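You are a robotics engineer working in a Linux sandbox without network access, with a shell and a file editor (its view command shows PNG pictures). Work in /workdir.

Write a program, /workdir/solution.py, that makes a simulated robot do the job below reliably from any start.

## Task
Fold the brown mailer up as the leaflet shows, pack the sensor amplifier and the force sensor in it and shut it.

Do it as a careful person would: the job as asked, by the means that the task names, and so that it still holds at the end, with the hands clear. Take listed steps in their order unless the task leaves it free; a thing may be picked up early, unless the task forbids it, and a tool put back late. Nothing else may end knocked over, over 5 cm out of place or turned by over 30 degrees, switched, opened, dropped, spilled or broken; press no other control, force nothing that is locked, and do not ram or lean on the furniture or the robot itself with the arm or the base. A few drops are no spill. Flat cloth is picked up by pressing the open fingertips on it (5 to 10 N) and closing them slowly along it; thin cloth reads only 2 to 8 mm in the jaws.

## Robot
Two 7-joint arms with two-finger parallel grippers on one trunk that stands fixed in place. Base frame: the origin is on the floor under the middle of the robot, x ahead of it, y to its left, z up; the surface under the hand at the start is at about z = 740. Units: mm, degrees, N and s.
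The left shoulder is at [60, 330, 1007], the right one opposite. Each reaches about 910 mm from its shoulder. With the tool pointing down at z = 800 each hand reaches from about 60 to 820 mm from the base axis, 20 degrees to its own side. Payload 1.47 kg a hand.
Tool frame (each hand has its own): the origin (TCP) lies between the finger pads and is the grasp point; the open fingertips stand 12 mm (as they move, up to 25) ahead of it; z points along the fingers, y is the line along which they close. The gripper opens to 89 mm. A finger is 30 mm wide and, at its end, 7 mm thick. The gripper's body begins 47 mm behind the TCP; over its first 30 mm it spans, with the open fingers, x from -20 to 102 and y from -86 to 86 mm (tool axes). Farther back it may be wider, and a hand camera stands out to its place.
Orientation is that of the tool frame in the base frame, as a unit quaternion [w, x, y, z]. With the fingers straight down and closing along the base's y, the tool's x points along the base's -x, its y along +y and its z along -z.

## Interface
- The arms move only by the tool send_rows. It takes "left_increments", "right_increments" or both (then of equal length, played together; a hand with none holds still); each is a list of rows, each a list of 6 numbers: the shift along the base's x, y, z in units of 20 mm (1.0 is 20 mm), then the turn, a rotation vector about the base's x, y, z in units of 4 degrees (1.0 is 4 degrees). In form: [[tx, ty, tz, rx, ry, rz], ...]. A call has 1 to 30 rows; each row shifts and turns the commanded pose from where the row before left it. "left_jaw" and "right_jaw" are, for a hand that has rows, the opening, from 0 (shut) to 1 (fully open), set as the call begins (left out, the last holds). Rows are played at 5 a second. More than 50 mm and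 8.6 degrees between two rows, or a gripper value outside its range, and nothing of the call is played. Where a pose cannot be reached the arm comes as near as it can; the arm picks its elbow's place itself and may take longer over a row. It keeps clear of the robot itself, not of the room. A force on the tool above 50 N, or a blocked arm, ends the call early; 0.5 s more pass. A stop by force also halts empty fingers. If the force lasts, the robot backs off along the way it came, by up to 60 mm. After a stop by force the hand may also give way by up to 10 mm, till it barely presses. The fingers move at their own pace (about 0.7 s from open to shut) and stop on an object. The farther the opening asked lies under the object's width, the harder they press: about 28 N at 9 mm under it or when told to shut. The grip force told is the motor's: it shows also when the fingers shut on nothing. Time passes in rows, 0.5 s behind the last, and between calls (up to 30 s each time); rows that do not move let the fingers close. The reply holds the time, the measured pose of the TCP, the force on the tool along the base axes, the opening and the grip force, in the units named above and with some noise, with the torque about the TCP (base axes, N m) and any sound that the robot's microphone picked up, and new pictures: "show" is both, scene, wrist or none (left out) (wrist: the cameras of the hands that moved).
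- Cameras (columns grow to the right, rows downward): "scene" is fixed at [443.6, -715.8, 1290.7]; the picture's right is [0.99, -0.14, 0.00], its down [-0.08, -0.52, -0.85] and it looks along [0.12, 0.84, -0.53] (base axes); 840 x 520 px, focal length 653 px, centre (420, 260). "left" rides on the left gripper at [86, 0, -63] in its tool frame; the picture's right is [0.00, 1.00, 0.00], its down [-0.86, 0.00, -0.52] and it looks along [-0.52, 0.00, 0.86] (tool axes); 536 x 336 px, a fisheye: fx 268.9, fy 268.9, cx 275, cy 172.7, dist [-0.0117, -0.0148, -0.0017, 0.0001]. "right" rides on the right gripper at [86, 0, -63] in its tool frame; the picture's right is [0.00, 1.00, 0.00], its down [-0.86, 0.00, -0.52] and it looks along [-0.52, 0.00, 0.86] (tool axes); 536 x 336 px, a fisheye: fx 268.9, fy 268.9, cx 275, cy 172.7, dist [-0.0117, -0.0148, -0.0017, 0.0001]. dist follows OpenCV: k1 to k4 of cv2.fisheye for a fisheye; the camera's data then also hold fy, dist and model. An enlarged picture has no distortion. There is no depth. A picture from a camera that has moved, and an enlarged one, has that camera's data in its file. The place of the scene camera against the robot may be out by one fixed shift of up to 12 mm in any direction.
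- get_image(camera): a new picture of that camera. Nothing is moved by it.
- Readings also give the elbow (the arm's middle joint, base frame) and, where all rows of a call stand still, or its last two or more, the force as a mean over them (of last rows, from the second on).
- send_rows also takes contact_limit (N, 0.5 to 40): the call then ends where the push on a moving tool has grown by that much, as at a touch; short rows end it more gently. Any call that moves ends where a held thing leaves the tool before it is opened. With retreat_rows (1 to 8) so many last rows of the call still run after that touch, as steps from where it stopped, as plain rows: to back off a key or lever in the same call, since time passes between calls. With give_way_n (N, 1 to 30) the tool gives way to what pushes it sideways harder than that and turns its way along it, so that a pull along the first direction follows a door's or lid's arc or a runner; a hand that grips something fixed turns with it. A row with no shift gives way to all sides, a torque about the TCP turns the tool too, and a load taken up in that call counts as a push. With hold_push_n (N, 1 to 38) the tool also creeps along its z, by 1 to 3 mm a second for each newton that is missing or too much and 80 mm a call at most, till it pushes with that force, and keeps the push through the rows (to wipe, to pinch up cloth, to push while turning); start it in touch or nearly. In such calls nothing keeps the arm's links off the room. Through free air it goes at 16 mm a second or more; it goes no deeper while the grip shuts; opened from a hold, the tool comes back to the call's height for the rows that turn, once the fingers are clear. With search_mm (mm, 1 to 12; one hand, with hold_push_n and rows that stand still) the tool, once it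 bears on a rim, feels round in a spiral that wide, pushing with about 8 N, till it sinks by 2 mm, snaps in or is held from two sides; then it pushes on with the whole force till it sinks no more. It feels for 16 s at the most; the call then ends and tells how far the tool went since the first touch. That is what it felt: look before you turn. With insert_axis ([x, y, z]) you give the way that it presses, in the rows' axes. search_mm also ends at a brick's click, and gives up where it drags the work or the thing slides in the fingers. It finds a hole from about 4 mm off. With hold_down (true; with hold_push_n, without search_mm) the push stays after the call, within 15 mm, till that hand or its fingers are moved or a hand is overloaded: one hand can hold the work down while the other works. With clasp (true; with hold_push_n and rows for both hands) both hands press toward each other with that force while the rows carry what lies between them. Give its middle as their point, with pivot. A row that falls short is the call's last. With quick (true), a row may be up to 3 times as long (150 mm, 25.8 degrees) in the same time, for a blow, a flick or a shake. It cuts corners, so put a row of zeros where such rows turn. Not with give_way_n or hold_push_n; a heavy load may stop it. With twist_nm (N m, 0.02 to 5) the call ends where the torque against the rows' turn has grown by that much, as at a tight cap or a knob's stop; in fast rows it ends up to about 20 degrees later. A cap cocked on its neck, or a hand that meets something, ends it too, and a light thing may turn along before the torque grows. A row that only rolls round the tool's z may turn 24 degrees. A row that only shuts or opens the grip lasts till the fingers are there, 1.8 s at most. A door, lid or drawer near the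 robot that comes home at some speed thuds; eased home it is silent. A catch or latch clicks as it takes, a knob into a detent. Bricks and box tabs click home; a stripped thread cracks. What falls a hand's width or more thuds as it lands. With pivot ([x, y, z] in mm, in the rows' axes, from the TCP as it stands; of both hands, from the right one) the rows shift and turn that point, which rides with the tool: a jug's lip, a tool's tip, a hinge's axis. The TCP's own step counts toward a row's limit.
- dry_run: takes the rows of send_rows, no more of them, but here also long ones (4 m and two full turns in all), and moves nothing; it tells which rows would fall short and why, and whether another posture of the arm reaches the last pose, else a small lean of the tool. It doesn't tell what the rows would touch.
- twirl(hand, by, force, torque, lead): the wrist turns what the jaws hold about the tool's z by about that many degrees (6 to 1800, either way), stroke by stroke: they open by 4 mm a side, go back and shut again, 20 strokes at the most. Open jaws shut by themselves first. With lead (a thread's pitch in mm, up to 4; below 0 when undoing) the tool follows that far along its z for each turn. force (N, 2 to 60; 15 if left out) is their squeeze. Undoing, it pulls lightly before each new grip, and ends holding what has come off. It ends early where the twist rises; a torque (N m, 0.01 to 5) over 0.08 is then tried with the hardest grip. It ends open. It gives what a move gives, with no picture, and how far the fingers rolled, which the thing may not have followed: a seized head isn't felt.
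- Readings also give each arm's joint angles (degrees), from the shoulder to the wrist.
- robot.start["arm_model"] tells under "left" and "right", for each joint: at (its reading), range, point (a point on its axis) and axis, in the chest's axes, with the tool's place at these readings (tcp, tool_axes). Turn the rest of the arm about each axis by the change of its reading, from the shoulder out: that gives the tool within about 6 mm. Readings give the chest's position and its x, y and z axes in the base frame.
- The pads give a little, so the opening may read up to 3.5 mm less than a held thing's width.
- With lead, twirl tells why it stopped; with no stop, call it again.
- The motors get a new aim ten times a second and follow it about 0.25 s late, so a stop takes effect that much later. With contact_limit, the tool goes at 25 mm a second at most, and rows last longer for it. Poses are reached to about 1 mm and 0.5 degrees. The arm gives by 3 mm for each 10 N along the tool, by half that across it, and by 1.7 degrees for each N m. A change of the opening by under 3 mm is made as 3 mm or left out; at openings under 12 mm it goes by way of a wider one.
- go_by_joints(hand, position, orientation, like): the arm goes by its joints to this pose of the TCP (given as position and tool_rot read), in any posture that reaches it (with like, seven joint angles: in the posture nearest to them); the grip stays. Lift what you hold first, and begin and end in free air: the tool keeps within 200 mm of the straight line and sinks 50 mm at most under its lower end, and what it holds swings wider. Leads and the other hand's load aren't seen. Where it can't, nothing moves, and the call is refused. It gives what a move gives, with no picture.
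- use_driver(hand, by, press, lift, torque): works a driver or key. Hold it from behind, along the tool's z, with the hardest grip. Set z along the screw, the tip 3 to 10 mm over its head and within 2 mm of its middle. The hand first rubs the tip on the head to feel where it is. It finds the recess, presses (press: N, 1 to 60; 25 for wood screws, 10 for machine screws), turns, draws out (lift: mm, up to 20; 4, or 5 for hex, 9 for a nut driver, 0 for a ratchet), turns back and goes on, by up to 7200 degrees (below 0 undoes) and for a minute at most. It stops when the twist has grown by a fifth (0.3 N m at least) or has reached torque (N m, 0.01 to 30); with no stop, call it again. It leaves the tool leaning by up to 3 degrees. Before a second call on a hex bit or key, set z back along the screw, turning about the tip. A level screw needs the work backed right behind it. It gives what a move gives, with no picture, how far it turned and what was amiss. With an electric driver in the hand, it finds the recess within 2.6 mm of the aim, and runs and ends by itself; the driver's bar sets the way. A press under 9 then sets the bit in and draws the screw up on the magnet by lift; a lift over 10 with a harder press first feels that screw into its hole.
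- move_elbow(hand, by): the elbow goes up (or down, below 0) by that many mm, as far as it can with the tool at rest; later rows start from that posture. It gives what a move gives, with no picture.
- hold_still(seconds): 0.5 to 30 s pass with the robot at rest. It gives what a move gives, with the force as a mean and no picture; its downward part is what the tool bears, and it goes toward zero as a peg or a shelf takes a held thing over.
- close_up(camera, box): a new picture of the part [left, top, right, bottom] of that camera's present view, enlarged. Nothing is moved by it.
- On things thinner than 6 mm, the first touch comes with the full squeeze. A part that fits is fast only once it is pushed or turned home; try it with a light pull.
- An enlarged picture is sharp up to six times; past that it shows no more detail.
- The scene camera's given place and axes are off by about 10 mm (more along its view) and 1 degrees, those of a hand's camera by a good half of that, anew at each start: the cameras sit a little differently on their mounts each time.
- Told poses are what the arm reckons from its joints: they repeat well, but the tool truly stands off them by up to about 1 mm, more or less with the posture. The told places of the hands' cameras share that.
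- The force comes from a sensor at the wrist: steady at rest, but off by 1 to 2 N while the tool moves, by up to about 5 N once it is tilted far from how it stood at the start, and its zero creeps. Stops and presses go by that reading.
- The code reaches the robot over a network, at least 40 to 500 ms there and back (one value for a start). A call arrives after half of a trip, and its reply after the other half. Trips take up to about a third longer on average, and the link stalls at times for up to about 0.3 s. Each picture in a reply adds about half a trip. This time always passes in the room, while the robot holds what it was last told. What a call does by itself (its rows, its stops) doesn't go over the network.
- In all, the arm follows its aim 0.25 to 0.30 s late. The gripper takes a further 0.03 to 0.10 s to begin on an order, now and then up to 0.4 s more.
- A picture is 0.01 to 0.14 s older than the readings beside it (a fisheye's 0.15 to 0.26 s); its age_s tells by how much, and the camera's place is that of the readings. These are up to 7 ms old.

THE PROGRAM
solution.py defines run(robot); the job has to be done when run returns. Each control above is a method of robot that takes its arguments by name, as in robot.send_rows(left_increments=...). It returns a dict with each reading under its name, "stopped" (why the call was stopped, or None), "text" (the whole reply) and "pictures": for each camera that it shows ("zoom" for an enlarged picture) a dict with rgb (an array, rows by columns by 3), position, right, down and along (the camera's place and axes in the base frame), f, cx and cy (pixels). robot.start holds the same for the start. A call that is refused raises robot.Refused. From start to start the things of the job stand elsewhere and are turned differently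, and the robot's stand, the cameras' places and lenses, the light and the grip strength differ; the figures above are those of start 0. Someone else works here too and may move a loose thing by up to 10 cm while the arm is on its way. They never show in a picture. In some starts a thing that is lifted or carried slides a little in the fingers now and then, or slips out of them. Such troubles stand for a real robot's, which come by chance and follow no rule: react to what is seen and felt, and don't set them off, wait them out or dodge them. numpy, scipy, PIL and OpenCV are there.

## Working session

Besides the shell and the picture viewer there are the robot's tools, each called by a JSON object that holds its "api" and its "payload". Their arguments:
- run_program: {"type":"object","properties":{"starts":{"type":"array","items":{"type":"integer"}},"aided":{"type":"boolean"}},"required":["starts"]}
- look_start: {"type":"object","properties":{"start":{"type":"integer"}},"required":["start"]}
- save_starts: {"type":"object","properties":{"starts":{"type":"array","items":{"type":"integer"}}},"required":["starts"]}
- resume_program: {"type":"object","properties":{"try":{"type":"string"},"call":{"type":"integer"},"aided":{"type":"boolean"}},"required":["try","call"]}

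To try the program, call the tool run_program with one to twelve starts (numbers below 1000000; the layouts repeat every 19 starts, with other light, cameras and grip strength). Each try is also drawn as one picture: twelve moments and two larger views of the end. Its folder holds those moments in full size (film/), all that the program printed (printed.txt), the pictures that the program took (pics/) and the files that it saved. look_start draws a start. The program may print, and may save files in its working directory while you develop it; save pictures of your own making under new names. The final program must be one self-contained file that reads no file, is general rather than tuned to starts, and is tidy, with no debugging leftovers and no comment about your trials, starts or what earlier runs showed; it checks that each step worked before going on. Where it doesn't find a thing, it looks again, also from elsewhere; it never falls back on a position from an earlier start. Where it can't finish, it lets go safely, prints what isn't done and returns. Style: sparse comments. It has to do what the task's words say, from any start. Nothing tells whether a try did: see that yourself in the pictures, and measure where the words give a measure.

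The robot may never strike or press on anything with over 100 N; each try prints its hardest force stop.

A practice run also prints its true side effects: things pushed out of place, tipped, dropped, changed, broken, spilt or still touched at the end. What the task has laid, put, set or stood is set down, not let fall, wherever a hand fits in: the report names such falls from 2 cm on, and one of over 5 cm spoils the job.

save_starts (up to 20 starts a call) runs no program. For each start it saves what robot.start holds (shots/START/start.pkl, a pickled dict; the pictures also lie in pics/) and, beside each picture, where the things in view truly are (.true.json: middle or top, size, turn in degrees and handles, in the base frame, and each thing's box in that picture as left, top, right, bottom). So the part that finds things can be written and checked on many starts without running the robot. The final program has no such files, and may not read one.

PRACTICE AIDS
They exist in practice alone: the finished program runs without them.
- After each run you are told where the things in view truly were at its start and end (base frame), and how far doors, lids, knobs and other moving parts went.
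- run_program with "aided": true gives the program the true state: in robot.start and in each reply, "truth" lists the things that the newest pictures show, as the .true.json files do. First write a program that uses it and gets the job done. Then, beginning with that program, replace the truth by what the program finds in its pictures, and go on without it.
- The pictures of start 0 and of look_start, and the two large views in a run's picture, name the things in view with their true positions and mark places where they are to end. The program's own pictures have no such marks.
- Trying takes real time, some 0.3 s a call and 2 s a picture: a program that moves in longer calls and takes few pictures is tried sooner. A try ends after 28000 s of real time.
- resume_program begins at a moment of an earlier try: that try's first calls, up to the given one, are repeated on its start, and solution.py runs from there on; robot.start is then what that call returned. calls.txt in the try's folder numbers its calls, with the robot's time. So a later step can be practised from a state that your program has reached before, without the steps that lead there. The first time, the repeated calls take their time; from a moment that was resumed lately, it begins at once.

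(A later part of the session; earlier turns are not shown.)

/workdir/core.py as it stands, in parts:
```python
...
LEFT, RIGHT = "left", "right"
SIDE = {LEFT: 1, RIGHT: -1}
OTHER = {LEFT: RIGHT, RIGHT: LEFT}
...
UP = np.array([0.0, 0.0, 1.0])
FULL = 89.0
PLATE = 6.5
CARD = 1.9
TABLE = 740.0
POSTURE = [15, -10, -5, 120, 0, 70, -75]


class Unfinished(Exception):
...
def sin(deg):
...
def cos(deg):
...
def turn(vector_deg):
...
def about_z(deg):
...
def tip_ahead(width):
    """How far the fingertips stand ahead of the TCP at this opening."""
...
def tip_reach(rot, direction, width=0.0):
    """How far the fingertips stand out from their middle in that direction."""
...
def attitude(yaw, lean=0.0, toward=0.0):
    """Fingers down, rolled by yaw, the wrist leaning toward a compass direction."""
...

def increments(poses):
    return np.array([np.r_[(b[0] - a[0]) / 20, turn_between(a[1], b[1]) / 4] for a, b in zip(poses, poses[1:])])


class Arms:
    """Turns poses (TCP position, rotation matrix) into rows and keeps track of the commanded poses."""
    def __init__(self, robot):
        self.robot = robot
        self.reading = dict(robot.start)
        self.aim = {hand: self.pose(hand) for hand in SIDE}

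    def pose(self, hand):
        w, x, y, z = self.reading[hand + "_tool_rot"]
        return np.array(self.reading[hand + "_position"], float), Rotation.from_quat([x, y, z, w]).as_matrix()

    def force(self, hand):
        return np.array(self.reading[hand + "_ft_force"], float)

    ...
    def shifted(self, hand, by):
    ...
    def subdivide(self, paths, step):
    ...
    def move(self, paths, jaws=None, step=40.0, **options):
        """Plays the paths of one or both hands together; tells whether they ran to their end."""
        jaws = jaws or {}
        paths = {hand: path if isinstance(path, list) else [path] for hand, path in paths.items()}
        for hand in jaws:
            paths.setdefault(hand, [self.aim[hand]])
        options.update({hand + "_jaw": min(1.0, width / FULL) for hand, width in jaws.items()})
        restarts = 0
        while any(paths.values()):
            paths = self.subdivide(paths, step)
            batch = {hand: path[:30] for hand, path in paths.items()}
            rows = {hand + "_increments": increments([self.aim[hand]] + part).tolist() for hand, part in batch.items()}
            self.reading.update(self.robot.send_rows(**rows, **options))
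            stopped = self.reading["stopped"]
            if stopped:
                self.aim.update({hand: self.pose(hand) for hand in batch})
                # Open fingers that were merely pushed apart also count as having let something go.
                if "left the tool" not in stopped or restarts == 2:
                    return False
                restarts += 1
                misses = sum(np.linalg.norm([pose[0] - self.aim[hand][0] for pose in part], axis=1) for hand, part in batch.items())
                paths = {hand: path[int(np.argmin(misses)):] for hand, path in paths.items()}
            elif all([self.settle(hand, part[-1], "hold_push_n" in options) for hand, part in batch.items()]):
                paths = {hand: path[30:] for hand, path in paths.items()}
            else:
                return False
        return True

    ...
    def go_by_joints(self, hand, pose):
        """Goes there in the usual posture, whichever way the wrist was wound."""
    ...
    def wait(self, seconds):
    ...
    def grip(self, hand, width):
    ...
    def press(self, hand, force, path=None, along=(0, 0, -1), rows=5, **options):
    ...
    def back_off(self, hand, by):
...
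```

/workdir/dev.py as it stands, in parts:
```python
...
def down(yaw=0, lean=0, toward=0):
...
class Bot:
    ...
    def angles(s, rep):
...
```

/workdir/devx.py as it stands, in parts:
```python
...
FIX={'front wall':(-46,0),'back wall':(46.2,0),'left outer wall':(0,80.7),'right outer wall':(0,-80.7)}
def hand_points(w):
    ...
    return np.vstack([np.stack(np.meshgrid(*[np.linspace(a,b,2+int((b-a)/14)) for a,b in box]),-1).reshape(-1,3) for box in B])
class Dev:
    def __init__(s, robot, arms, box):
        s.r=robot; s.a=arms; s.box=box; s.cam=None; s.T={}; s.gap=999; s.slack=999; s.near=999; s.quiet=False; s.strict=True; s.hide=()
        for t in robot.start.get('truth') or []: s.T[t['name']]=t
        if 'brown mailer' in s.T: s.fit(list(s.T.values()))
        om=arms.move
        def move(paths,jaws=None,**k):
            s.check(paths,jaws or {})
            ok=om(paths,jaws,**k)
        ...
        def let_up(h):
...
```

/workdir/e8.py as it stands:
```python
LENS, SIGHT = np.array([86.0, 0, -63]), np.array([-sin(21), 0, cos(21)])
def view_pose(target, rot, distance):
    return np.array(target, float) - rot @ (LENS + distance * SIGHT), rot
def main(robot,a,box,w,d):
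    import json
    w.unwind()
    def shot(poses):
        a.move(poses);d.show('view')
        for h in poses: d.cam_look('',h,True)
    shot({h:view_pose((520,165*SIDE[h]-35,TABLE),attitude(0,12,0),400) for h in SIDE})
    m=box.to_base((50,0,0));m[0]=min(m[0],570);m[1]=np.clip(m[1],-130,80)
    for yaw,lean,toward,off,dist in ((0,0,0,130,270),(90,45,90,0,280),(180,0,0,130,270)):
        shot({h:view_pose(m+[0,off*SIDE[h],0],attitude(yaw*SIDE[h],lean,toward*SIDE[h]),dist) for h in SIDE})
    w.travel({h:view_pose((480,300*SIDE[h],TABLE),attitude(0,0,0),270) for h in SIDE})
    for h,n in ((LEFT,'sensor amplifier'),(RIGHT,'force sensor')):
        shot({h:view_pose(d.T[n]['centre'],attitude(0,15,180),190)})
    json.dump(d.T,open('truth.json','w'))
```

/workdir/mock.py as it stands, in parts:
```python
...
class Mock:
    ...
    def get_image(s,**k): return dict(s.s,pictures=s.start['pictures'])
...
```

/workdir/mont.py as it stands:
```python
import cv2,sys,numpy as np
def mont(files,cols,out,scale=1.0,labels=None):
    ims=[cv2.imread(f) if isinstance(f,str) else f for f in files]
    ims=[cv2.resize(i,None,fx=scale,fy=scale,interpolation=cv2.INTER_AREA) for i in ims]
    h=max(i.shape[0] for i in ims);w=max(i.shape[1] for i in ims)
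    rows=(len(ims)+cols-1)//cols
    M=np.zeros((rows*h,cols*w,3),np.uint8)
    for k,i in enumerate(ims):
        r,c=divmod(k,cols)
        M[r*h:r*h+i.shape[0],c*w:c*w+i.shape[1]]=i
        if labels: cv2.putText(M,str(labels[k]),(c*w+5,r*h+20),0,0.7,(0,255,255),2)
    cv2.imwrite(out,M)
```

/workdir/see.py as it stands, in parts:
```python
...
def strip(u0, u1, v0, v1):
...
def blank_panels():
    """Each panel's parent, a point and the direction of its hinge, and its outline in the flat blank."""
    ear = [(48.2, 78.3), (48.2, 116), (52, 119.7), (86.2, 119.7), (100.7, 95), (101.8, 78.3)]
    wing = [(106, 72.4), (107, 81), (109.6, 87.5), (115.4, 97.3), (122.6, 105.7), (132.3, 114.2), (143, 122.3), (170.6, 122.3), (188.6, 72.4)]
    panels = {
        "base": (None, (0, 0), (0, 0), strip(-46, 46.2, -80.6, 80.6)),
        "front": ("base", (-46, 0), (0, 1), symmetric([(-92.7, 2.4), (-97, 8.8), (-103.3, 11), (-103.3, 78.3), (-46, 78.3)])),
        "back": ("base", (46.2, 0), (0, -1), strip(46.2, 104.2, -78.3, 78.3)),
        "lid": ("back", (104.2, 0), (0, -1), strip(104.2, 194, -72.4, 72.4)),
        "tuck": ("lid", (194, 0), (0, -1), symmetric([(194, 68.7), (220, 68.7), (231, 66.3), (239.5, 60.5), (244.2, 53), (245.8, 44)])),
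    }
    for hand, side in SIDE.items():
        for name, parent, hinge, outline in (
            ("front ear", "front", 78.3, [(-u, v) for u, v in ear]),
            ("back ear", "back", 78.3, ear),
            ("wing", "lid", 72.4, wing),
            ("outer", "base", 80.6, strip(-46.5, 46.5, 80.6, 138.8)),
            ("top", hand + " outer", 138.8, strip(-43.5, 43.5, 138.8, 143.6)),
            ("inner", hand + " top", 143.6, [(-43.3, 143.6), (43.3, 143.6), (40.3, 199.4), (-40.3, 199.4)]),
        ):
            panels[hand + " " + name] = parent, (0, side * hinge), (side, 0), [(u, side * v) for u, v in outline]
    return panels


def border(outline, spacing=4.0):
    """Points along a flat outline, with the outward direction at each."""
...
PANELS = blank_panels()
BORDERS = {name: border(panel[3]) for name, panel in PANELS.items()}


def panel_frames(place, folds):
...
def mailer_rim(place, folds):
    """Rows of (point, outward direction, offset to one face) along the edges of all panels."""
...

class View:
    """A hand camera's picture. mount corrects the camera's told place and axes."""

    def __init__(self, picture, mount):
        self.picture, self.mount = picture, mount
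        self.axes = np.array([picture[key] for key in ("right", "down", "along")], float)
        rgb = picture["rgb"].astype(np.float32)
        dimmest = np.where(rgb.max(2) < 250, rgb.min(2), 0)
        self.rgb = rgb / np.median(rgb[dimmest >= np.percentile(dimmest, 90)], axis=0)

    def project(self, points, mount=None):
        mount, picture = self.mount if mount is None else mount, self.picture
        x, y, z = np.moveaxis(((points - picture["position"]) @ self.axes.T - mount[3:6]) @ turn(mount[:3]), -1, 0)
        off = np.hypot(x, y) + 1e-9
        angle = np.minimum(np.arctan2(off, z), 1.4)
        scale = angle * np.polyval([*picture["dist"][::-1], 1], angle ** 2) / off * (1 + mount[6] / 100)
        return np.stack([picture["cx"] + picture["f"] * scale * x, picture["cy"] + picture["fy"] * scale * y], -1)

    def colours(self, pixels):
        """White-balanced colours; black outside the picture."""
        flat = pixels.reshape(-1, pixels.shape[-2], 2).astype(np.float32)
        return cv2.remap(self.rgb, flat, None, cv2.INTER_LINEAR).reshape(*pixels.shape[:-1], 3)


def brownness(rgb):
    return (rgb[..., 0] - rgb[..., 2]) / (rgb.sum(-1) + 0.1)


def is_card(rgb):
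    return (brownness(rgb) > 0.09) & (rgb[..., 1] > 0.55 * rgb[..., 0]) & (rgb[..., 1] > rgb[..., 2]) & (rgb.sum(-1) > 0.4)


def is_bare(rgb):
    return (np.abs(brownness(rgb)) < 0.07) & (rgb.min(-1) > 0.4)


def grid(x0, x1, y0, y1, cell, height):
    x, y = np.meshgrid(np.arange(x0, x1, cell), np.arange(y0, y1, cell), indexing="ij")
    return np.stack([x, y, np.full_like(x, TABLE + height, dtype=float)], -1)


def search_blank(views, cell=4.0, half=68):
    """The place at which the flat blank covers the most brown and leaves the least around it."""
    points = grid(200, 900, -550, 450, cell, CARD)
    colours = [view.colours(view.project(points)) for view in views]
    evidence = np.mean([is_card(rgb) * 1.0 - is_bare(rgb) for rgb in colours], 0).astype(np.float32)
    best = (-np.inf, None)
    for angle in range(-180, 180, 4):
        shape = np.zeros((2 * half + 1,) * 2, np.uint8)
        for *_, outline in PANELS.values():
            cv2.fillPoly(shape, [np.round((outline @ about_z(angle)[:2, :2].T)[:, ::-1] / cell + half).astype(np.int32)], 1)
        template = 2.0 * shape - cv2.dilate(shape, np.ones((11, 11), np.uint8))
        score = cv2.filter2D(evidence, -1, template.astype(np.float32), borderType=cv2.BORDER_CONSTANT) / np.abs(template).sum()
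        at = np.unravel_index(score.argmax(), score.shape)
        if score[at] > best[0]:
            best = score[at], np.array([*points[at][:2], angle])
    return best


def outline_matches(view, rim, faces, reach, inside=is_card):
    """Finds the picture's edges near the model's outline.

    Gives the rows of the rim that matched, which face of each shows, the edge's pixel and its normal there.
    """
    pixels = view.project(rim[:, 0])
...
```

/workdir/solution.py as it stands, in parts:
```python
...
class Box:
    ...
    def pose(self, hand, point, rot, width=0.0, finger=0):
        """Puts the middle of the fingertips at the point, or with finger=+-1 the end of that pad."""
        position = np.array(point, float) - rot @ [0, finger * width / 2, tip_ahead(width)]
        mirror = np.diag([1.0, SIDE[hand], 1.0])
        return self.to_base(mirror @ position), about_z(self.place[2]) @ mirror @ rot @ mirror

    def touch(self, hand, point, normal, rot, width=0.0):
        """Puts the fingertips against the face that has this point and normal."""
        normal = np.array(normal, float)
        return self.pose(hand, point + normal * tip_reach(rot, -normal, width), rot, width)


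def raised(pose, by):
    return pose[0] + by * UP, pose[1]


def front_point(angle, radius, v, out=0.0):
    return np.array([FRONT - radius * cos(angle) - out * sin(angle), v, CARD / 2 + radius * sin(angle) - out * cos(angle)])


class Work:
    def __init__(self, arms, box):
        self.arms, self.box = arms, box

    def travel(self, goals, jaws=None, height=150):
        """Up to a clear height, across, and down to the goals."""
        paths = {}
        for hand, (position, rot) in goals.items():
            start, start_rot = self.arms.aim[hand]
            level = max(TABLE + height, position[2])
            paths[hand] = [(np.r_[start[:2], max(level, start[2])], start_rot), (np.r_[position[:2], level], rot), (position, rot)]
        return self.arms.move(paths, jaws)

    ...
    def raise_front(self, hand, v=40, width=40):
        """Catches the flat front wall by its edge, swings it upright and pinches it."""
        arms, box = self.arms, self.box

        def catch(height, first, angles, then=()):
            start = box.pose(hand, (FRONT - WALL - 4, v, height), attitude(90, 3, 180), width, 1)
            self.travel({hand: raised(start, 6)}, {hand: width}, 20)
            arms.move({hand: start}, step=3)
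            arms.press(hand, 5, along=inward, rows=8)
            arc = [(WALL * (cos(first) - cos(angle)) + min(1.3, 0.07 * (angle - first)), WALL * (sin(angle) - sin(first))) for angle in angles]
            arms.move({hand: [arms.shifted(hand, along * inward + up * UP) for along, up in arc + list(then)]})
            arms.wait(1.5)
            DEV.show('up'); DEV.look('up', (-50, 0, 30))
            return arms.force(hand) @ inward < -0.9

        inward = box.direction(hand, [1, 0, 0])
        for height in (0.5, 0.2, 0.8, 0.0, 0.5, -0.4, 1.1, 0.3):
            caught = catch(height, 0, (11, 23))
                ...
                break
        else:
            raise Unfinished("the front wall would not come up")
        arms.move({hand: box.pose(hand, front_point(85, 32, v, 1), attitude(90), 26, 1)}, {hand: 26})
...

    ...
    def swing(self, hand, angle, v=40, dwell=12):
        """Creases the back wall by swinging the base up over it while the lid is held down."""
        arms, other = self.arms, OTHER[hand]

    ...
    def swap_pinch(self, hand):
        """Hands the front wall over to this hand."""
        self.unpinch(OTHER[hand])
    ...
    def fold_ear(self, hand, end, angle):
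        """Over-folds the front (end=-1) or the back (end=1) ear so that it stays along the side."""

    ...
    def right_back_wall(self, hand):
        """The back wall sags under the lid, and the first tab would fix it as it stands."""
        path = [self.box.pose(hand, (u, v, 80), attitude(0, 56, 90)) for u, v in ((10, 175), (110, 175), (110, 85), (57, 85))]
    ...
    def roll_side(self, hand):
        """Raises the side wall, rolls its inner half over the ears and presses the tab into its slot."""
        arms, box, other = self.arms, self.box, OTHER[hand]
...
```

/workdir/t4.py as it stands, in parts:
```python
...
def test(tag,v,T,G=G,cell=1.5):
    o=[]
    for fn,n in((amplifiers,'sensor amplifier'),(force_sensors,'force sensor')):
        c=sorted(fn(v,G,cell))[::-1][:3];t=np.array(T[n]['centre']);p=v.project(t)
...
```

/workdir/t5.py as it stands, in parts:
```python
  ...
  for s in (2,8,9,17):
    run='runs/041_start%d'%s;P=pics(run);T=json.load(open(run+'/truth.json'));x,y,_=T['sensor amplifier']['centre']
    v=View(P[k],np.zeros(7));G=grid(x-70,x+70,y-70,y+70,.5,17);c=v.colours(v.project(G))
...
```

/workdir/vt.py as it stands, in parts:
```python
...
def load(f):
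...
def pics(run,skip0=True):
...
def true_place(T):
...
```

```bash
cd /workdir && python3 - <<'E'
s=open('see.py').read()
head=s[:s.index('class View:')]
head=head.replace('''BORDERS = {name: border(panel[3]) for name, panel in PANELS.items()}
''','''BORDERS = {name: border(panel[3]) for name, panel in PANELS.items()}
PANEL_ENDS = np.cumsum([len(points) for points, _ in BORDERS.values()])[:-1]
''')
body='''def brownness(rgb):
    return (rgb[..., 0] - rgb[..., 2]) / (rgb.sum(-1) + 0.1)


def is_card(rgb):
    return (brownness(rgb) > 0.09) & (rgb[..., 1] > 0.55 * rgb[..., 0]) & (rgb[..., 1] > rgb[..., 2]) & (rgb.sum(-1) > 0.4)


def is_bare(rgb):
    return (np.abs(brownness(rgb)) < 0.07) & (rgb.min(-1) > 0.35)


def is_blue(rgb):
    return (brownness(rgb) < -0.11) & (rgb[..., 2] > 1.2 * rgb[..., 1])


def grid(low, high, cell, height=0.0):
    x, y = np.meshgrid(np.arange(low[0], high[0], cell), np.arange(low[1], high[1], cell), indexing="ij")
    return np.stack([x, y, np.full(x.shape, TABLE + height)], -1)


def fill(shape, polygons):
    mask = np.zeros(shape[:2], np.uint8)
    for polygon in polygons:
        cv2.fillPoly(mask, [np.round(np.asarray(polygon) * 8).astype(np.int32)], 1, shift=3)
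    return mask


class View:
    """A hand camera's picture. The mount corrects the camera's told axes, place and focal length."""

    def __init__(self, picture, mount):
        self.picture, self.mount = picture, mount
        self.axes = np.array([picture[key] for key in ("right", "down", "along")], float)
        rgb = picture["rgb"].astype(np.float32)
        dimmest = np.where(rgb.max(2) < 250, rgb.min(2), 0)
        self.rgb = rgb / np.median(rgb[dimmest >= np.percentile(dimmest, 90)], axis=0)
        self.evidence = is_card(self.rgb) * 1.0 - is_bare(self.rgb)

    def project(self, points):
        mount, picture = self.mount, self.picture
        x, y, z = np.moveaxis(((points - picture["position"]) @ self.axes.T - mount[3:6]) @ turn(mount[:3]), -1, 0)
        off = np.hypot(x, y) + 1e-9
        angle = np.minimum(np.arctan2(off, z), 1.4)
        scale = angle * np.polyval([*picture["dist"][::-1], 1], angle ** 2) / off * (1 + mount[6] / 100)
        return np.stack([picture["cx"] + picture["f"] * scale * x, picture["cy"] + picture["fy"] * scale * y], -1)

    def colours(self, pixels):
        """White-balanced colours at a two-dimensional array of pixels; black outside the picture."""
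        return cv2.remap(self.rgb, pixels.astype(np.float32), None, cv2.INTER_LINEAR)

    def overhead(self, points):
        return self.colours(self.project(points))

    def cover(self, points):
        return fill(self.rgb.shape, np.split(self.project(points), PANEL_ENDS))

    def edges(self, rim, reach):
        """Finds the edges between card and table near the model's outline.

        Gives the rim's rows that matched, the face that shows at each, the edges' pixels and normals,
        and how many rows could have matched.
        """
        points, outward, thickness = rim.transpose(1, 0, 2)
        pixels = self.project(points)
        tangent = self.project(points + np.cross(outward, thickness)) - pixels
        normal = tangent[:, ::-1] * [1, -1] / (np.linalg.norm(tangent, axis=1, keepdims=True) + 1e-9)
        out, face = (((self.project(points + step) - pixels) * normal).sum(1, keepdims=True) for step in (outward, thickness))
        normal, face = normal * np.sign(out), np.sign(face * out)
        pixels = self.project(points + face * thickness)
        covered = self.cover(points + thickness) | self.cover(points - thickness)
        probes = pixels[:, None] + normal[:, None] * np.array([2.0, 3.5, 5.0])[:, None]
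        exposed = cv2.remap(covered, probes.astype(np.float32), None, cv2.INTER_NEAREST, borderValue=1).max(1) == 0
        steps = np.arange(-reach - 3, reach + 3.1, 0.5)
        rgb = self.colours(pixels[:, None] + normal[:, None] * steps[:, None])
        drop = -ndimage.gaussian_filter1d(rgb[..., 0] - rgb[..., 2], 2.0, axis=1, order=1)[:, 5:-5]
        drop *= is_card(rgb[:, :-10]) & is_bare(rgb[:, 10:])
        at, rows = drop[:, 1:-1].argmax(1) + 1, np.arange(len(rim))
        before, peak, after = (drop[rows, at + k] for k in (-1, 0, 1))
        found = exposed & (peak > 0.006) & (peak >= before) & (peak >= after)
        offset = steps[at + 5] + 0.25 * (after - before) / (2 * peak - before - after + 1e-9)
        unhidden = (is_card(rgb) | is_bare(rgb))[:, [0, -1]].all(1)
        return rows[found], face[found], (pixels + normal * offset[:, None])[found], normal[found], (exposed & unhidden).sum()


def search_blank(views, cell=4.0, half=68):
    """The place at which the flat blank covers the most brown and leaves the least around it, with a score."""
    points = grid((200, -550), (900, 450), cell, CARD)
    colours = [view.overhead(points) for view in views]
    evidence = np.mean([is_card(rgb) * 1.0 - is_bare(rgb) for rgb in colours], 0).astype(np.float32)
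    found = []
    for angle in range(-180, 180, 4):
        shape = fill((2 * half + 1,) * 2, [(panel[3] @ about_z(angle)[:2, :2].T)[:, ::-1] / cell + half for panel in PANELS.values()])
        template = (2.0 * shape - cv2.dilate(shape, np.ones((11, 11), np.uint8))).astype(np.float32)
        score = cv2.filter2D(evidence, -1, template, borderType=cv2.BORDER_CONSTANT) / np.abs(template).sum()
        found.append((score.max(), *points[np.unravel_index(score.argmax(), score.shape)][:2], angle))
    return np.array(max(found)[1:]), max(found)[0]


def best_fold(views, place, folds, name, angles):
    """The angle of one fold at which the model covers the most brown."""
    rims = [mailer_rim(place, {**folds, name: angle}) for angle in angles]
    return angles[int(np.argmax([sum((view.cover(rim[:, 0]) * view.evidence).sum() for view in views) for rim in rims]))]


def fit_mailer(views, place, folds, free=(), mounts=(), reaches=(16, 8, 4, 2, 2)):
    """Lays the model's outline on the pictures' edges by its place, the free folds and the given mounts.

    Gives the place, the folds and the share of the outline that fits in the worst picture.
    """
    expected = np.r_[place, [folds.get(name, 0) for name in free], np.zeros(7 * len(mounts))]
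    spread = np.r_[30, 30, 15, [8] * len(free), [0.7, 0.7, 0.7, 5, 5, 8, 0.3] * len(mounts)]

    def unpack(x):
        for mount, values in zip(mounts, x[3 + len(free):].reshape(-1, 7)):
            mount[:] = values
        return x[:3], {**folds, **dict(zip(free, x[3:]))}

    def misses(x):
        rim = mailer_rim(*unpack(x))
        return [((view.project(rim[rows, 0] + face * rim[rows, 2]) - pixels) * normal).sum(1)
                for view, (rows, face, pixels, normal, _) in zip(views, matches)]

    def cost(x):
        miss = np.concatenate(misses(x)) / (reach / 4)
        return np.r_[np.sign(miss) * np.sqrt(np.log1p(miss ** 2)), 2 * (x - expected) / spread]

    x = expected
    for reach in reaches:
        rim = mailer_rim(*unpack(x))
        matches = [view.edges(rim, reach) for view in views]
        x = least_squares(cost, x, max_nfev=15).x
    share = min((np.abs(miss) < 1.5).sum() / max(match[4], 40) for miss, match in zip(misses(x), matches))
    return (*unpack(x), share)


def amplifiers(view, points, cell):
    """Blue blocks of the amplifier's size, as (score, x, y, direction of the long side)."""
    top, foot = view.overhead(points + 17 * UP), view.overhead(points)
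    hulls = []
    for rgb in (top, foot):
        mask = cv2.morphologyEx(is_blue(cv2.blur(rgb, (2 * int(1 / cell) + 1,) * 2)).astype(np.uint8), cv2.MORPH_OPEN, np.ones((3, 3), np.uint8))
        mask = cv2.morphologyEx(mask, cv2.MORPH_CLOSE, np.ones((int(8 / cell) | 1,) * 2, np.uint8))
        hulls.append(fill(mask.shape, [cv2.convexHull(contour) for contour in cv2.findContours(mask, cv2.RETR_EXTERNAL, cv2.CHAIN_APPROX_SIMPLE)[0]]))
    found = []
    for contour in cv2.findContours(hulls[0] & hulls[1], cv2.RETR_EXTERNAL, cv2.CHAIN_APPROX_SIMPLE)[0]:
        corners = cv2.boxPoints(cv2.minAreaRect(contour))[:, ::-1] * cell + points[0, 0, :2]
        short, long = sorted((corners[1] - corners[0], corners[2] - corners[1]), key=np.linalg.norm)
        error = np.hypot(np.linalg.norm(long) + cell - 70, np.linalg.norm(short) + cell - 42)
        if error < 20:
            around = foot[np.abs(np.linalg.norm(points[..., :2] - corners.mean(0), axis=2) - 55) < 6]
            if (is_bare(around) | is_card(around)).mean() > 0.3:
                found.append((1 - error / 30, *corners.mean(0), np.degrees(np.arctan2(long[1], long[0]))))
    return found


def force_sensors(view, points, cell):
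    """Pale discs with a ring of six dark holes, as (score, x, y, 0)."""
    rgb = view.overhead(points + 18.5 * UP)
    grey = np.log(rgb.mean(-1) + 0.1)
    holes = cv2.GaussianBlur(grey, None, 4 / cell) - cv2.GaussianBlur(grey, None, 1.3 / cell)
    pale = cv2.blur(((np.abs(brownness(rgb)) < 0.08) & (rgb.min(-1) > 0.25)).astype(np.float32), (int(30 / cell) | 1,) * 2)
    shifts = [np.float32([[1, 0, 19 / cell * cos(angle)], [0, 1, 19 / cell * sin(angle)]]) for angle in range(0, 360, 6)]
    ring = [cv2.warpAffine(holes, shift, holes.shape[::-1]) for shift in shifts]
    score = np.max([np.min(ring[k::10], 0) - np.max(ring[(k + 5) % 10::10], 0).clip(0) for k in range(10)], 0) * (pale > 0.7)
    peaks = (score == ndimage.maximum_filter(score, int(30 / cell))) & (score > 0.025)
    return [(min(1.0, 8 * score[i, j]), *points[i, j, :2], 0.0) for i, j in np.argwhere(peaks)]


class TableMap:
    """Where the table is bare, on a grid."""

    LOW, HIGH, CELL = (250, -520), (880, 480), 5.0

    def __init__(self, views):
        self.points = grid(self.LOW, self.HIGH, self.CELL)
        bare = seen = 0
        for view in views:
            pixels, ray = view.project(self.points), self.points - view.picture["position"]
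            clear_of_fingers = (pixels[..., 1] > 2) & (pixels[..., 1] < 0.66 * len(view.rgb))
            usable = clear_of_fingers & (np.abs(pixels[..., 0] - view.picture["cx"]) < 215) & (np.linalg.norm(ray[..., :2], axis=2) < -1.3 * ray[..., 2])
            bare, seen = bare + (usable & is_bare(view.colours(pixels))), seen + usable
        self.bare = bare > 0.7 * seen
        wide = ndimage.binary_opening(self.bare, np.ones((5, 5)))
        self.front_edge = self.LOW[0] + self.CELL * np.percentile([*wide.argmax(0)[wide.any(0)], len(wide)], 20)

    def cell(self, spot):
        return tuple(np.clip(np.round((np.array(spot[:2]) - self.LOW) / self.CELL), 0, np.array(self.bare.shape) - 1).astype(int))

    def clearance(self, places, outlines):
        """The distance from these outlines at all of these places; below zero inside them."""
        polygons = [((outline @ about_z(place[2])[:2, :2].T + place[:2] - self.LOW) / self.CELL)[:, ::-1] for place in places for outline in outlines]
        inside = fill(self.bare.shape, polygons) > 0
        return self.CELL * (ndimage.distance_transform_edt(~inside) - ndimage.distance_transform_edt(inside))
'''
open('see.py','w').write(head+body)
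E
cat > t2.py <<'E'
from vt import *
ims=[]
for s in (2,8,9,17):
    run='runs/041_start%d'%s;P=pics(run);T=json.load(open(run+'/truth.json'))
    mounts={h:np.zeros(7) for h in SIDE};V=[View(p,mounts[p['hand']]) for p in P]
    t=time.time();place,sc=search_blank(V[:2]);place,_,q=fit_mailer(V[:8],place,{},mounts=list(mounts.values()))
    M=TableMap(V[:8]);print(s,place-true_place(T),round(q,2),'edge',M.front_edge,'%.1fs'%(time.time()-t))
    for v,fn,n in((V[8],amplifiers,'sensor amplifier'),(V[9],force_sensors,'force sensor')):
        c=np.array(T[n]['centre'][:2]);print('  ',[np.array(f)-[0,*c,T[n]['yaw']%180 if fn is amplifiers else 0] for f in fn(v,grid(c-150,c+150,.8),.8)])
    ims.append(np.repeat(M.bare[::-1,::-1,None]*np.uint8(255),3,2))
mont(ims,4,'v/a.png',1.6)
E
python3 t2.py
```

```text
2 [1.28 0.09 0.21] 0.68 edge 445.0 1.5s
   [array([ 0.92,  0.21, -0.35,  0.4 ])]
   [array([1. , 4.4, 0.4, 0. ])]
8 [-0.44  0.6  -0.02] 0.86 edge 300.0 1.5s
   [array([ 0.99,  0.9 , -2.82, -0.76])]
   [array([1. , 2.8, 0.4, 0. ])]
9 [ 1.4  -0.14  0.71] 0.7 edge 345.0 1.6s
   [array([ 0.89, -1.23, -1.93,  0.96])]
   [array([ 1.,  2., -2.,  0.])]
17 [ 1.16 -0.26  0.01] 0.68 edge 400.0 1.8s
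   [array([0.92, 0.98, 0.42, 0.34])]
   [array([ 1. ,  1.2, -2. ,  0. ])]
```

View /workdir/v/a.png

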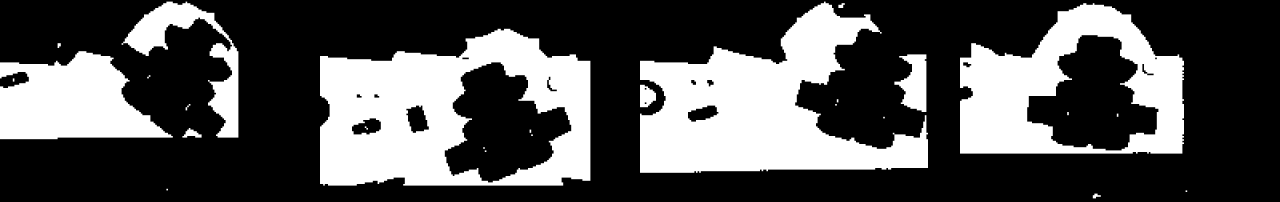

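```bash
cd /workdir && mkdir -p old && cp core.py fold.py lid.py devx.py old/ && python3 - <<'E'
s=open('see.py').read()
s=s.replace("""    share = min((np.abs(miss) < 1.5).sum() / max(match[4], 40) for miss, match in zip(misses(x), matches))
    return (*unpack(x), share)""","""    shares = [(np.abs(miss) < 1.5).sum() / match[4] for miss, match in zip(misses(x), matches) if match[4] >= 30]
    return (*unpack(x), min(shares, default=0))""")
s+='''

def view_pose(target, rot, distance):
    """The hand's pose from which its camera sees the target, clear of the fingers."""
    return np.array(target, float) - rot @ (LENS + distance * SIGHT), rot


class Eyes:
    def __init__(self, arms):
        self.arms = arms
        self.mounts = {hand: np.zeros(7) for hand in SIDE}

    def look(self, hands):
        self.arms.wait(0.6)
        return [View(self.arms.robot.get_image(camera=hand)["pictures"][hand], self.mounts[hand]) for hand in hands]

    def look_at_table(self, x, y, spread, yaw, lean, toward, distance):
        """Both hands look at once, to the left and to the right of a place."""
        poses = {hand: view_pose((x, y + side * spread, TABLE), attitude(side * yaw, lean, side * toward), distance) for hand, side in SIDE.items()}
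        self.arms.move(poses, {LEFT: FULL, RIGHT: FULL})
        return self.look(SIDE)
'''
open('see.py','w').write(s)

s=open('core.py').read()
s=s.replace('''POSTURE = [15, -10, -5, 120, 0, 70, -75]
''','''POSTURE = [15, -10, -5, 120, 0, 70, -75]
LENS, SIGHT = np.array([86.0, 0.0, -63.0]), np.array([-0.358, 0.0, 0.934])
''')
s=s.replace('''def increments(poses):''','''def raised(pose, by):
    return pose[0] + by * UP, pose[1]


def spare_reach(hand, pose):
    """How much farther the arm could stretch at this pose."""
    along = pose[1][:, 2]
    wrist = pose[0] - 247 * along - [60, 330 * SIDE[hand], 1007]
    return 640 - np.hypot(wrist @ along, np.linalg.norm(np.cross(wrist, along)) - 76)


def increments(poses):''')
open('core.py','w').write(s)
E
cat > fold.py <<'E'


FRONT, BACK, WALL = -46.0, 46.2, 57.3
EAR, SIDE_HINGE, OUTER, TOP = 78.3, 80.6, 58.2, 4.8
FRONT_ANGLE = 87


class Box:
    """The mailer's place and folds. Its frame: u toward the lid, v to the left, z up from the table.

    Points and attitudes are given as for the left hand and are mirrored for the right one.
    """

    def __init__(self):
        self.place, self.folds = np.zeros(3), {}

    def to_base(self, point):
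        return about_z(self.place[2]) @ np.array(point, float) + [self.place[0], self.place[1], TABLE]

    def from_base(self, point):
        return about_z(-self.place[2]) @ (np.array(point, float) - [self.place[0], self.place[1], TABLE])

    def direction(self, hand, vector):
        return about_z(self.place[2]) @ np.multiply(vector, [1, SIDE[hand], 1])

    def tool(self, hand, position, rot):
        mirror = np.diag([1.0, SIDE[hand], 1.0])
        return self.to_base(mirror @ position), about_z(self.place[2]) @ mirror @ rot @ mirror

    def pose(self, hand, point, rot, width=0.0, finger=0):
        """Puts the middle of the fingertips at the point, or with finger=+-1 the end of that pad."""
        return self.tool(hand, np.array(point, float) - rot @ [0, finger * width / 2, tip_ahead(width)], rot)

    def touch(self, hand, point, normal, rot, width=0.0):
        """Puts the fingertips against the face that has this point and normal."""
        normal = np.array(normal, float)
        return self.pose(hand, point + normal * tip_reach(rot, -normal, width), rot, width)

    def view(self, hand, target=(0, 40, 20), lean=45, distance=270):
        return self.tool(hand, *view_pose(target, attitude(90, lean, 90), distance))


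def front_point(angle, radius, v, out=0.0):
    return np.array([FRONT - radius * cos(angle) - out * sin(angle), v, CARD / 2 + radius * sin(angle) - out * cos(angle)])


class Worker:
    def __init__(self, arms, eyes, box):
        self.arms, self.eyes, self.box = arms, eyes, box

    def travel(self, goals, jaws=None, height=150):
        """Up to a clear height, across, and down to the goals."""
        paths = {}
        for hand, (position, rot) in goals.items():
            start, start_rot = self.arms.aim[hand]
            level = max(TABLE + height, position[2])
            paths[hand] = [(np.r_[start[:2], max(level, start[2])], start_rot), (np.r_[position[:2], level], rot), (position, rot)]
        return self.arms.move(paths, jaws)

    def hold(self, hand, u, v, rot, force=20):
        goal = self.box.touch(hand, (u, v, CARD), UP, rot)
        self.travel({hand: raised(goal, 14)}, {hand: 0}, 60)
        self.arms.move({hand: raised(goal, 3)}, step=10)
        self.arms.press(hand, force, rows=4)
        # The arm gives sideways as it presses; take that pull off the card.
        eased = self.arms.shifted(hand, self.arms.force(hand) * [0.3, 0.3, 0])
        self.arms.press(hand, force, [eased] * 3, hold_down=True)

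    def measure(self, hands, free=(), **view):
        """Looks at the mailer from the sides and takes its place and the free folds from the pictures."""
        box = self.box
        for attempt in range(3):
            self.travel({hand: raised(box.view(hand, **view), 35 * attempt) for hand in hands}, {hand: 0 for hand in hands}, 120)
            views = self.eyes.look(hands)
            reaches = (40, 24) * attempt + (12, 6, 3, 2)
            place, folds, share = fit_mailer(views, box.place, box.folds, free, reaches=reaches)
            DEV.compare(place, folds, free, share)
            if share > 0.45:
                box.place, box.folds = place, folds
                return views
        raise Unfinished("the mailer is not as it should be")


class Walls(Worker):
    def drag(self, place):
        """Slides the flat blank with the open fingers."""
        arms, box = self.arms, self.box
        hand = LEFT if box.place[1] > -20 else RIGHT
        step = np.clip(place - box.place, [-200, -200, -45], [200, 200, 45])
        rot = attitude(20 * SIDE[hand] - step[2])
        start = box.to_base((20, 0, CARD + tip_ahead(84))), rot
        path = [(about_z(t * step[2]) @ (start[0] - box.to_base((0, 0, 0))) + box.to_base((0, 0, 0)) + [*t * step[:2], 0], about_z(t * step[2]) @ rot)
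                for t in np.linspace(0, 1, 21)]
        self.travel({OTHER[hand]: (np.array([430, 330 * SIDE[OTHER[hand]], 950.0]), attitude(0))})
        self.travel({hand: raised(start, 15)}, {hand: 84})
        arms.move({hand: raised(start, 3)}, step=10)
        arms.press(hand, 8, rows=4)
        sunk = arms.aim[hand][0][2] - start[0][2]
        arms.press(hand, 8, [raised(pose, sunk) for pose in path])
        DEV.show('drag')
        arms.let_up(hand)
        arms.move({hand: raised(arms.aim[hand], 120)})

    def pinch_pose(self, hand, v=40):
        return self.box.pose(hand, front_point(90, 30, v), attitude(90))

    def raise_front(self, hand, v=40, width=40):
        """Catches the flat front wall by its edge, swings it upright and pinches it."""
        arms, box, other = self.arms, self.box, OTHER[hand]

        def catch(height, first, angles, then=()):
            start = box.pose(hand, (FRONT - WALL - 4, v, height), attitude(90, 3, 180), width, 1)
            self.travel({hand: raised(start, 6)}, {hand: width}, 20)
            arms.move({hand: start}, step=3)
            arms.press(hand, 5, along=inward, rows=8)
            arc = [(WALL * (cos(first) - cos(angle)) + min(1.3, 0.07 * (angle - first)), WALL * (sin(angle) - sin(first))) for angle in angles]
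            arms.move({hand: [arms.shifted(hand, along * inward + up * UP) for along, up in arc + list(then)]})
            arms.wait(1.5)
            DEV.show('up')
            return arms.force(hand) @ inward < -0.9

        self.travel({hand: box.view(hand, (-20, 90, 0))})
        self.hold(other, 25, -25, attitude(180, 35, 30), 28)
        inward = box.direction(hand, [1, 0, 0])
        for height in (0.5, 0.2, 0.8, 0.0, 0.5, -0.4, 1.1, 0.3):
            caught = catch(height, 0, (11, 23))
            arms.move({hand: arms.shifted(hand, -12 * inward)})
            if caught and catch(height + 0.3, 5, (16, 28, 40, 52, 64, 76), [(50, 42)]):
                break
        else:
            raise Unfinished("the front wall would not come up")
        arms.move({hand: box.pose(hand, front_point(85, 32, v, 1), attitude(90), 26, 1)}, {hand: 26})
        arms.move({hand: self.pinch_pose(hand, v)}, {hand: 14})
        arms.grip(hand, 0)
        arms.let_up(other)
        arms.move({other: [box.pose(other, (40, 90, 50), attitude(180, 30, 60)), box.view(other)]})
        box.folds["front"] = 90
        DEV.show('pinch')

    def swing(self, hand, angle=146, v=40):
        """Creases the back wall by swinging the base up over it while the lid is held down."""
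        arms, other = self.arms, OTHER[hand]

        def pose(a):
            lean = np.interp(a, [0, 90, 145], [0, 10, 20])
            span = BACK - FRONT - np.interp(a, [30, 70], [0, 0.7])
            hinge = np.array([BACK - span * cos(a), v, CARD / 2 + span * sin(a)])
            return self.box.pose(hand, hinge + 30 * np.array([sin(lean), 0, cos(lean)]), attitude(90, lean, 0))

        self.hold(other, 172, 100, attitude(90, 42, 85))
        arms.move({hand: [pose(a) for a in np.linspace(8, angle, 16)]})
        arms.wait(12)
        DEV.show('swing')
        arms.move({hand: [pose(a) for a in np.linspace(angle, 90, 7)[1:]]})
        arms.let_up(other)
        arms.back_off(other, 90)
        arms.move({hand: [pose(a) for a in np.linspace(80, 0, 9)]})
        self.box.folds["back"] = 76

    def crease_front(self, hand, angle=145):
        arms, box, other = self.arms, self.box, OTHER[hand]

        def pose(a, v, radius=47):
            return box.pose(hand, front_point(a, radius, v, 1), attitude(90, np.interp(a, [90, 130], [0, 14]), 180), 20, 1)

        self.hold(other, 15, 125, attitude(90, 45, 90), 25)
        arms.move({hand: pose(90, 40, 30)}, {hand: 20})
        arms.move({hand: [pose(88, 40, 45), pose(88, -20, 45)]}, step=15)
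        arms.move({hand: [pose(a, -20) for a in np.linspace(100, angle, 6)]}, step=15)
        arms.wait(12)
        DEV.show('front')
        arms.move({hand: [pose(a, -20) for a in np.linspace(angle, 75, 8)[1:]]}, step=15)
        arms.move({hand: self.side_pinch(hand)}, step=15)
        arms.grip(hand, 0)
        arms.let_up(other)
        box.folds["front"] = FRONT_ANGLE

    def side_pinch(self, hand):
        return self.box.pose(hand, front_point(FRONT_ANGLE, 36, 38), turn([0, FRONT_ANGLE - 90, 0]) @ attitude(90, 34, 90))

    def carry(self, hand, place):
        """Moves the mailer by the pinched front wall."""
        start = self.arms.aim[hand]
        held = self.box.from_base(start[0]), about_z(-self.box.place[2]) @ start[1]
        self.box.place = np.array(place, float)
        end = self.box.to_base(held[0]), about_z(place[2]) @ held[1]
        self.arms.move({hand: [raised(start, 2), raised(end, 2), end]}, step=15)

    def unpinch(self, hand):
        self.arms.grip(hand, 22)
        self.arms.move({hand: [raised(self.arms.aim[hand], 45), self.box.pose(hand, (-46, 160, 110), attitude(90, 30, 90))]})

    def pinch_front(self, hand):
        self.travel({hand: raised(self.side_pinch(hand), 45)}, {hand: 30}, 100)
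        self.arms.move({hand: self.side_pinch(hand)}, step=20)
        self.arms.grip(hand, 0)

    def swap_pinch(self, hand):
        """Hands the front wall over to this hand."""
        self.unpinch(OTHER[hand])
        self.pinch_front(hand)

    def fold_ear(self, hand, end, angle=146):
        """Over-folds the front (end=-1) or the back (end=1) ear so that it stays along the side."""

        def pose(a, gap=0.0):
            along, normal = np.array([-end * sin(a), cos(a), 0]), np.array([end * cos(a), sin(a), 0])
            radius = np.interp(a, [0, 30, 60, 90, 145], [33, 31, 27, 30, 34])
            rot = about_z(end * np.interp(a, [0, 45, 145], [-15, 0, 6])) @ attitude(0, 56, 90)
            hinge = np.array([FRONT if end < 0 else BACK + np.interp(a, [90, 145], [1.5, 4]), EAR, np.interp(a, [60, 100], [14, 18])])
            return self.box.touch(hand, hinge + radius * along + (CARD / 2 + gap) * normal, normal, rot)

        self.travel({hand: self.box.pose(hand, (end * 78, 140, 24), about_z(-15 * end) @ attitude(0, 56, 90))}, {hand: 0}, 24)
        self.arms.move({hand: [pose(0, 12)] + [pose(a) for a in np.linspace(0, angle, 11)]})
        self.arms.wait(3)
        self.arms.move({hand: [pose(a) for a in np.linspace(angle, 70, 5)[1:]] + [self.box.pose(hand, (end * 10, 140, 24), attitude(0, 56, 90))]})
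        self.box.folds[hand + (" front ear" if end < 0 else " back ear")] = 83

    def right_back_wall(self, hand):
        """The back wall sags under the lid, and the first tab would fix it as it stands."""
        path = [self.box.pose(hand, (u, v, 80), attitude(0, 56, 90)) for u, v in ((10, 175), (110, 175), (110, 85), (57, 85))]
        self.arms.move({hand: path[:3]}, {hand: 0})
        self.arms.move({hand: [path[3], path[2]]}, step=10)
        self.arms.move({hand: path[1::-1]})
        self.box.folds["back"] = 82

    def clicked(self):
        return "click" in self.arms.reading["text"]

    def roll_side(self, hand):
        """Raises the side wall, rolls its inner half over the ears and presses the tab into its slot."""
        arms, box, other = self.arms, self.box, OTHER[hand]
        steep = attitude(0, 48, 90)

        def chain(outer, inner, radius=36):
            top = np.array([0, SIDE_HINGE + OUTER * cos(outer) + TOP * cos((outer + inner) / 2), OUTER * sin(outer) + TOP * sin((outer + inner) / 2)])
            return top + radius * np.array([0, cos(inner), sin(inner)]), np.array([0, sin(inner), -cos(inner)])

        def fork(point, lean, width, finger=-1):
            return box.pose(hand, point, turn([0, -10, 0]) @ attitude(0, lean, 90), width, finger)

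        def lead(outer, inner, lean, width):
            point, normal = chain(outer, inner)
            return fork(point + normal + [0, PLATE * abs(normal[1]), 0], lean, width)

        upright = arms.aim[other]
        pivot, tilt = box.to_base([0, -SIDE[hand] * SIDE_HINGE, 0]), turn(box.direction(hand, [12 * SIDE[hand], 0, 0]))
        self.travel({hand: box.pose(hand, (0, 225, 12), steep)}, {hand: 0}, 60)
        arms.move({other: (pivot + tilt @ (upright[0] - pivot), tilt @ upright[1])}, step=15)
        arms.move({hand: box.pose(hand, (0, 180, 12), steep)}, step=20)
        arms.move({other: upright}, step=15)
        arms.move({hand: [box.touch(hand, *chain(outer, 1.8 * outer), steep) for outer in (20, 30, 40, 50)]})
        arms.move({hand: lead(50, 90, 45, 28)}, {hand: 28})
        arms.move({hand: lead(50, 90, 45, 56)}, {hand: 56})
        arms.move({hand: [lead(62, 112, 42, 56), lead(74, 135, 38, 56), lead(84, 158, 32, 56), fork((0, 38, 61), 25, 56)]}, step=20)
        for v, z, lean, width in ((37, 46, 16, 51), (42, 30, 8, 43), (50, 18, 2, 33), (58, 13, 0, 24)):
            arms.move({hand: fork((0, v, z), lean, width)}, {hand: width}, step=10)
        clicks = arms.clicks
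        arms.move({hand: fork((0, 77.5, 14), 0, 6, 0)}, {hand: 0})
        arms.wait(0.5)
        arms.press(hand, 24, rows=8)
        DEV.show('shut')
        arms.press(hand, 3)
        arms.grip(hand, 20)
        arms.move({hand: fork((-3, 78.2, 72), 0, 20, 0)})
        if arms.clicks == clicks:
            self.seat_tab(hand)
        arms.move({hand: box.pose(hand, (-30, 130, 100), attitude(30, 15, 135))})
        box.folds.update({hand + " outer": 90, hand + " top": 90, hand + " inner": 90, "back": 88})

    def seat_tab(self, hand):
        """Presses on the inner wall's upper edge with the step on the finger's back till the tab clicks."""
        arms, clicks = self.arms, self.arms.clicks

        def pose(v, z):
            return self.box.pose(hand, (-3, v, z), turn([0, -10, 0]) @ attitude(0, 12, 270))

        arms.move({hand: pose(62, 72)}, {hand: 0})
        arms.move({hand: [pose(62, 55), pose(68, 54)]}, step=8)
        for force in (14, 18, 22, 26, 30):
            arms.press(hand, force, rows=5)
            DEV.show('seat')
            if arms.clicks > clicks:
                break
        arms.let_up(hand)
        arms.move({hand: pose(66, 85)})
E
cat > lid.py <<'E'


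LID, WING = 89.8, 72.4


class Lid(Worker):
    def pose(self, hand, along, v, inside, rot, width=0.0, finger=0, lid=0):
        """A pose in the frame of the lid, which leans forward from upright by that angle."""
        axes = turn([0, -lid, 0])
        return self.box.pose(hand, [BACK, 0, CARD / 2 + 58] + axes @ [-inside, v, along], axes @ rot, width, finger)

    def pinch_wing(self, hand):
        rot = attitude(90, 70, 90)
        self.travel({hand: self.pose(hand, 75, 140, 0, rot, 70)}, {hand: 70})
        self.arms.move({hand: self.pose(hand, 50, 62, 0, rot, 70)})
        self.arms.move({hand: self.pose(hand, 50, 62, 0, rot)}, {hand: 0})
        self.arms.wait(0.5)

    def fold_wing(self, hand, angle=150, along=54, approach=True):
        arms, rot = self.arms, attitude(90, 65, 90)
        reach = tip_reach(rot, [0, -1, 0], 0)

        def pose(out, inside, width=50):
            return self.pose(hand, along, WING + out + reach, inside, rot, width, 1)

        if approach:
            self.travel({hand: pose(70, -40)}, {hand: 50}, 120)
        arms.move({hand: [pose(*p) for p in ((70, -40), (25, -35), (25, -14), (27, 7), (19, 24))]}, {hand: 50}, step=20)
        arms.move({hand: [pose(*p) for p in ((1, 34), (-16, 34), (-26, 30))]}, step=20)
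        inside = 26 * np.tan(np.radians(180 - angle)) + 1.1
        arms.move({hand: pose(-26, inside, inside + 1)}, {hand: inside + 1})
        arms.wait(5)
        arms.move({hand: pose(-24, 32)}, {hand: 50})
        arms.move({hand: [pose(-5, 32), pose(70, 32)]}, step=20)
        self.box.folds[hand + " wing"] = 88

    def fold_tuck(self, hand, angle=128, v=30):
        arms, rot = self.arms, attitude(90, 15, 90)

        def pose(out, inside, width=50):
            return self.pose(hand, LID + out + 3, v, inside, rot, width, 1)

        arms.move({hand: [self.pose(hand, LID + 10, 140, 0, rot, 50, 1), self.pose(hand, LID + 28, 120, -35, rot, 50, 1)]}, {hand: 50})
        arms.move({hand: [pose(*p) for p in ((28, -35), (28, -14), (29, 7), (20, 25), (1, 33), (-16, 34), (-22, 33))]}, step=20)
        inside = 22 * np.tan(np.radians(180 - angle)) + 1.1
        arms.move({hand: pose(-22, inside, inside + 1)}, {hand: inside + 1})
        arms.wait(3)
        arms.move({hand: pose(-20, 35)}, {hand: 50})
        arms.move({hand: [pose(-5, 34), pose(40, 34), self.pose(hand, LID + 40, 140, 70, rot)]}, step=20)
        self.box.folds["tuck"] = angle - 60

    def hold_side(self, hand):
        self.travel({hand: self.box.pose(hand, (-42, 78.2, 85), attitude(0, 35, 180))}, {hand: 26}, 120)
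        self.arms.move({hand: self.box.pose(hand, (-12, 78.2, 42), attitude(0, 35, 180))}, step=20)
        self.arms.grip(hand, 0)

    def close(self, hand, v=10):
        """Swings the lid down in the fork of the fingers, the front one bending the tuck in behind the front wall."""
        arms = self.arms

        def fork(lid, pitch, width=38, out=0):
            rot = turn([0, lid - pitch, 0]) @ attitude(90, 0, 90)
            return self.pose(hand, LID - 24.6 + out, v, -CARD / 2 - (width - 38) / 2, rot, width, -1, lid)

        self.travel({hand: fork(0, -25, 60, 60)}, {hand: 60}, 200)
        arms.move({hand: fork(0, -25, 60)}, step=15)
        arms.move({hand: fork(0, -25)}, {hand: 38})
        arc = (8, -17), (16, -9), (24, -1), (32, 7), (40, 15), (50, 25), (56, 30), (62, 33), (67, 28), (71, 18), (75, 8), (79, 0), (85, 0), (90, 0)
        arms.move({hand: [fork(*step) for step in arc]}, step=10)
        arms.press(hand, 6)
        DEV.show('closed')
        arms.let_up(hand)
        arms.move({hand: raised(arms.aim[hand], 30)})
        self.box.folds.update({"lid": 88, "tuck": 90})

    def press_shut(self, hand):
        """Holds the lid down till its crease has set."""
        goal = self.box.touch(hand, (-28, 0, 60), UP, attitude(90))
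        self.travel({hand: raised(goal, 20)}, {hand: 0}, 100)
        self.arms.move({hand: raised(goal, 6)}, step=8)
        self.arms.press(hand, 20, rows=8)
        self.arms.wait(10)
        DEV.show('pressed')
        self.arms.let_up(hand)
        self.box.folds["lid"] = 90
E
cat > pack.py <<'E'


PACKING_LEAN, GRIP_HEIGHT = 12, 12


class Item:
    """A thing to pack. Its spot is x, y and the direction across which it is gripped."""

    def __init__(self, name, detect, width, radius, room):
        self.name, self.detect, self.width, self.radius, self.room = name, detect, width, radius, room
        self.round = width == 2 * radius
        self.spot = None

    def see(self, views, around=(590, -20), extent=(300, 480), height=0.0, cell=1.5):
        """The spot on which the pictures agree best, if any."""
        points = grid(np.subtract(around[:2], extent), np.add(around[:2], extent), cell, height)
        found = np.array([one for view in views for one in self.detect(view, points, cell)]).reshape(-1, 4)
        near = np.linalg.norm(found[:, None, 1:3] - found[:, 1:3], axis=2) < 25
        support = near @ found[:, 0] + 0.01 * found[:, 0]
        return found[support.argmax(), 1:] if support.max(initial=0) > 0.45 else None

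    def grasp(self, hand, spot, height, lean=PACKING_LEAN):
        rot = about_z(spot[2]) @ attitude(0, lean, 180)
        return np.array([spot[0], spot[1], TABLE + height]) - (tip_ahead(self.width) - 4) * rot[:, 2], rot


class Packer(Worker):
    def route(self, hand, goal, height, jaws=None):
        """Goes there around the lid, if that is up."""
        if "back" not in self.box.folds:
            return self.travel({hand: goal}, jaws, height)
        start = self.arms.aim[hand]
        ends = [self.box.from_base(pose[0]) for pose in (start, goal)]
        level = max(height + 15, ends[1][2])
        path = [raised(start, max(0, level - ends[0][2]))]
        if min(end[0] for end in ends) < 100 < max(end[0] for end in ends):
            path += [(self.box.to_base((end[0], SIDE[hand] * max(235, abs(end[1])), level)), pose[1]) for end, pose in zip(ends, (start, goal))]
        return self.arms.move({hand: path + [raised(goal, level - ends[1][2]), goal]}, jaws)

    def search(self, item):
        self.arms.move({hand: (np.r_[position[:2], max(position[2], TABLE + 230)], rot) for hand, (position, rot) in self.arms.aim.items()})
        views = []
        for look in TABLE_LOOKS + SPARE_LOOKS:
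            views += self.eyes.look_at_table(*look)
            item.spot = item.see(views)
            if item.spot is not None:
                return
        raise Unfinished("the %s is nowhere to be seen" % item.name)

    def plan_grasp(self, item):
        """The hand, the spot with the direction of that hand's grip, and the lean at which it reaches."""
        hand = LEFT if item.spot[1] > WORK[1] else RIGHT
        side, (x, y, direction) = SIDE[hand], item.spot
        if item.round:
            direction = np.clip(np.degrees(np.arctan2(y - 330 * side, x - 60)), -20, 20)
        spot = np.array([x, y, side * ((side * direction + 30) % 180 - 30)])
        leans = PACKING_LEAN, 0, 25, -15, 35, -30
        return hand, spot, leans[int(np.argmax([min(10, spare_reach(hand, item.grasp(hand, spot, 85, lean))) for lean in leans]))]

    def holds(self, hand, item):
        return abs(self.arms.width(hand) - item.width + 1) < 5

    def pick(self, item):
        """Takes the item and lifts it; gives the hand and its lean."""
        arms = self.arms
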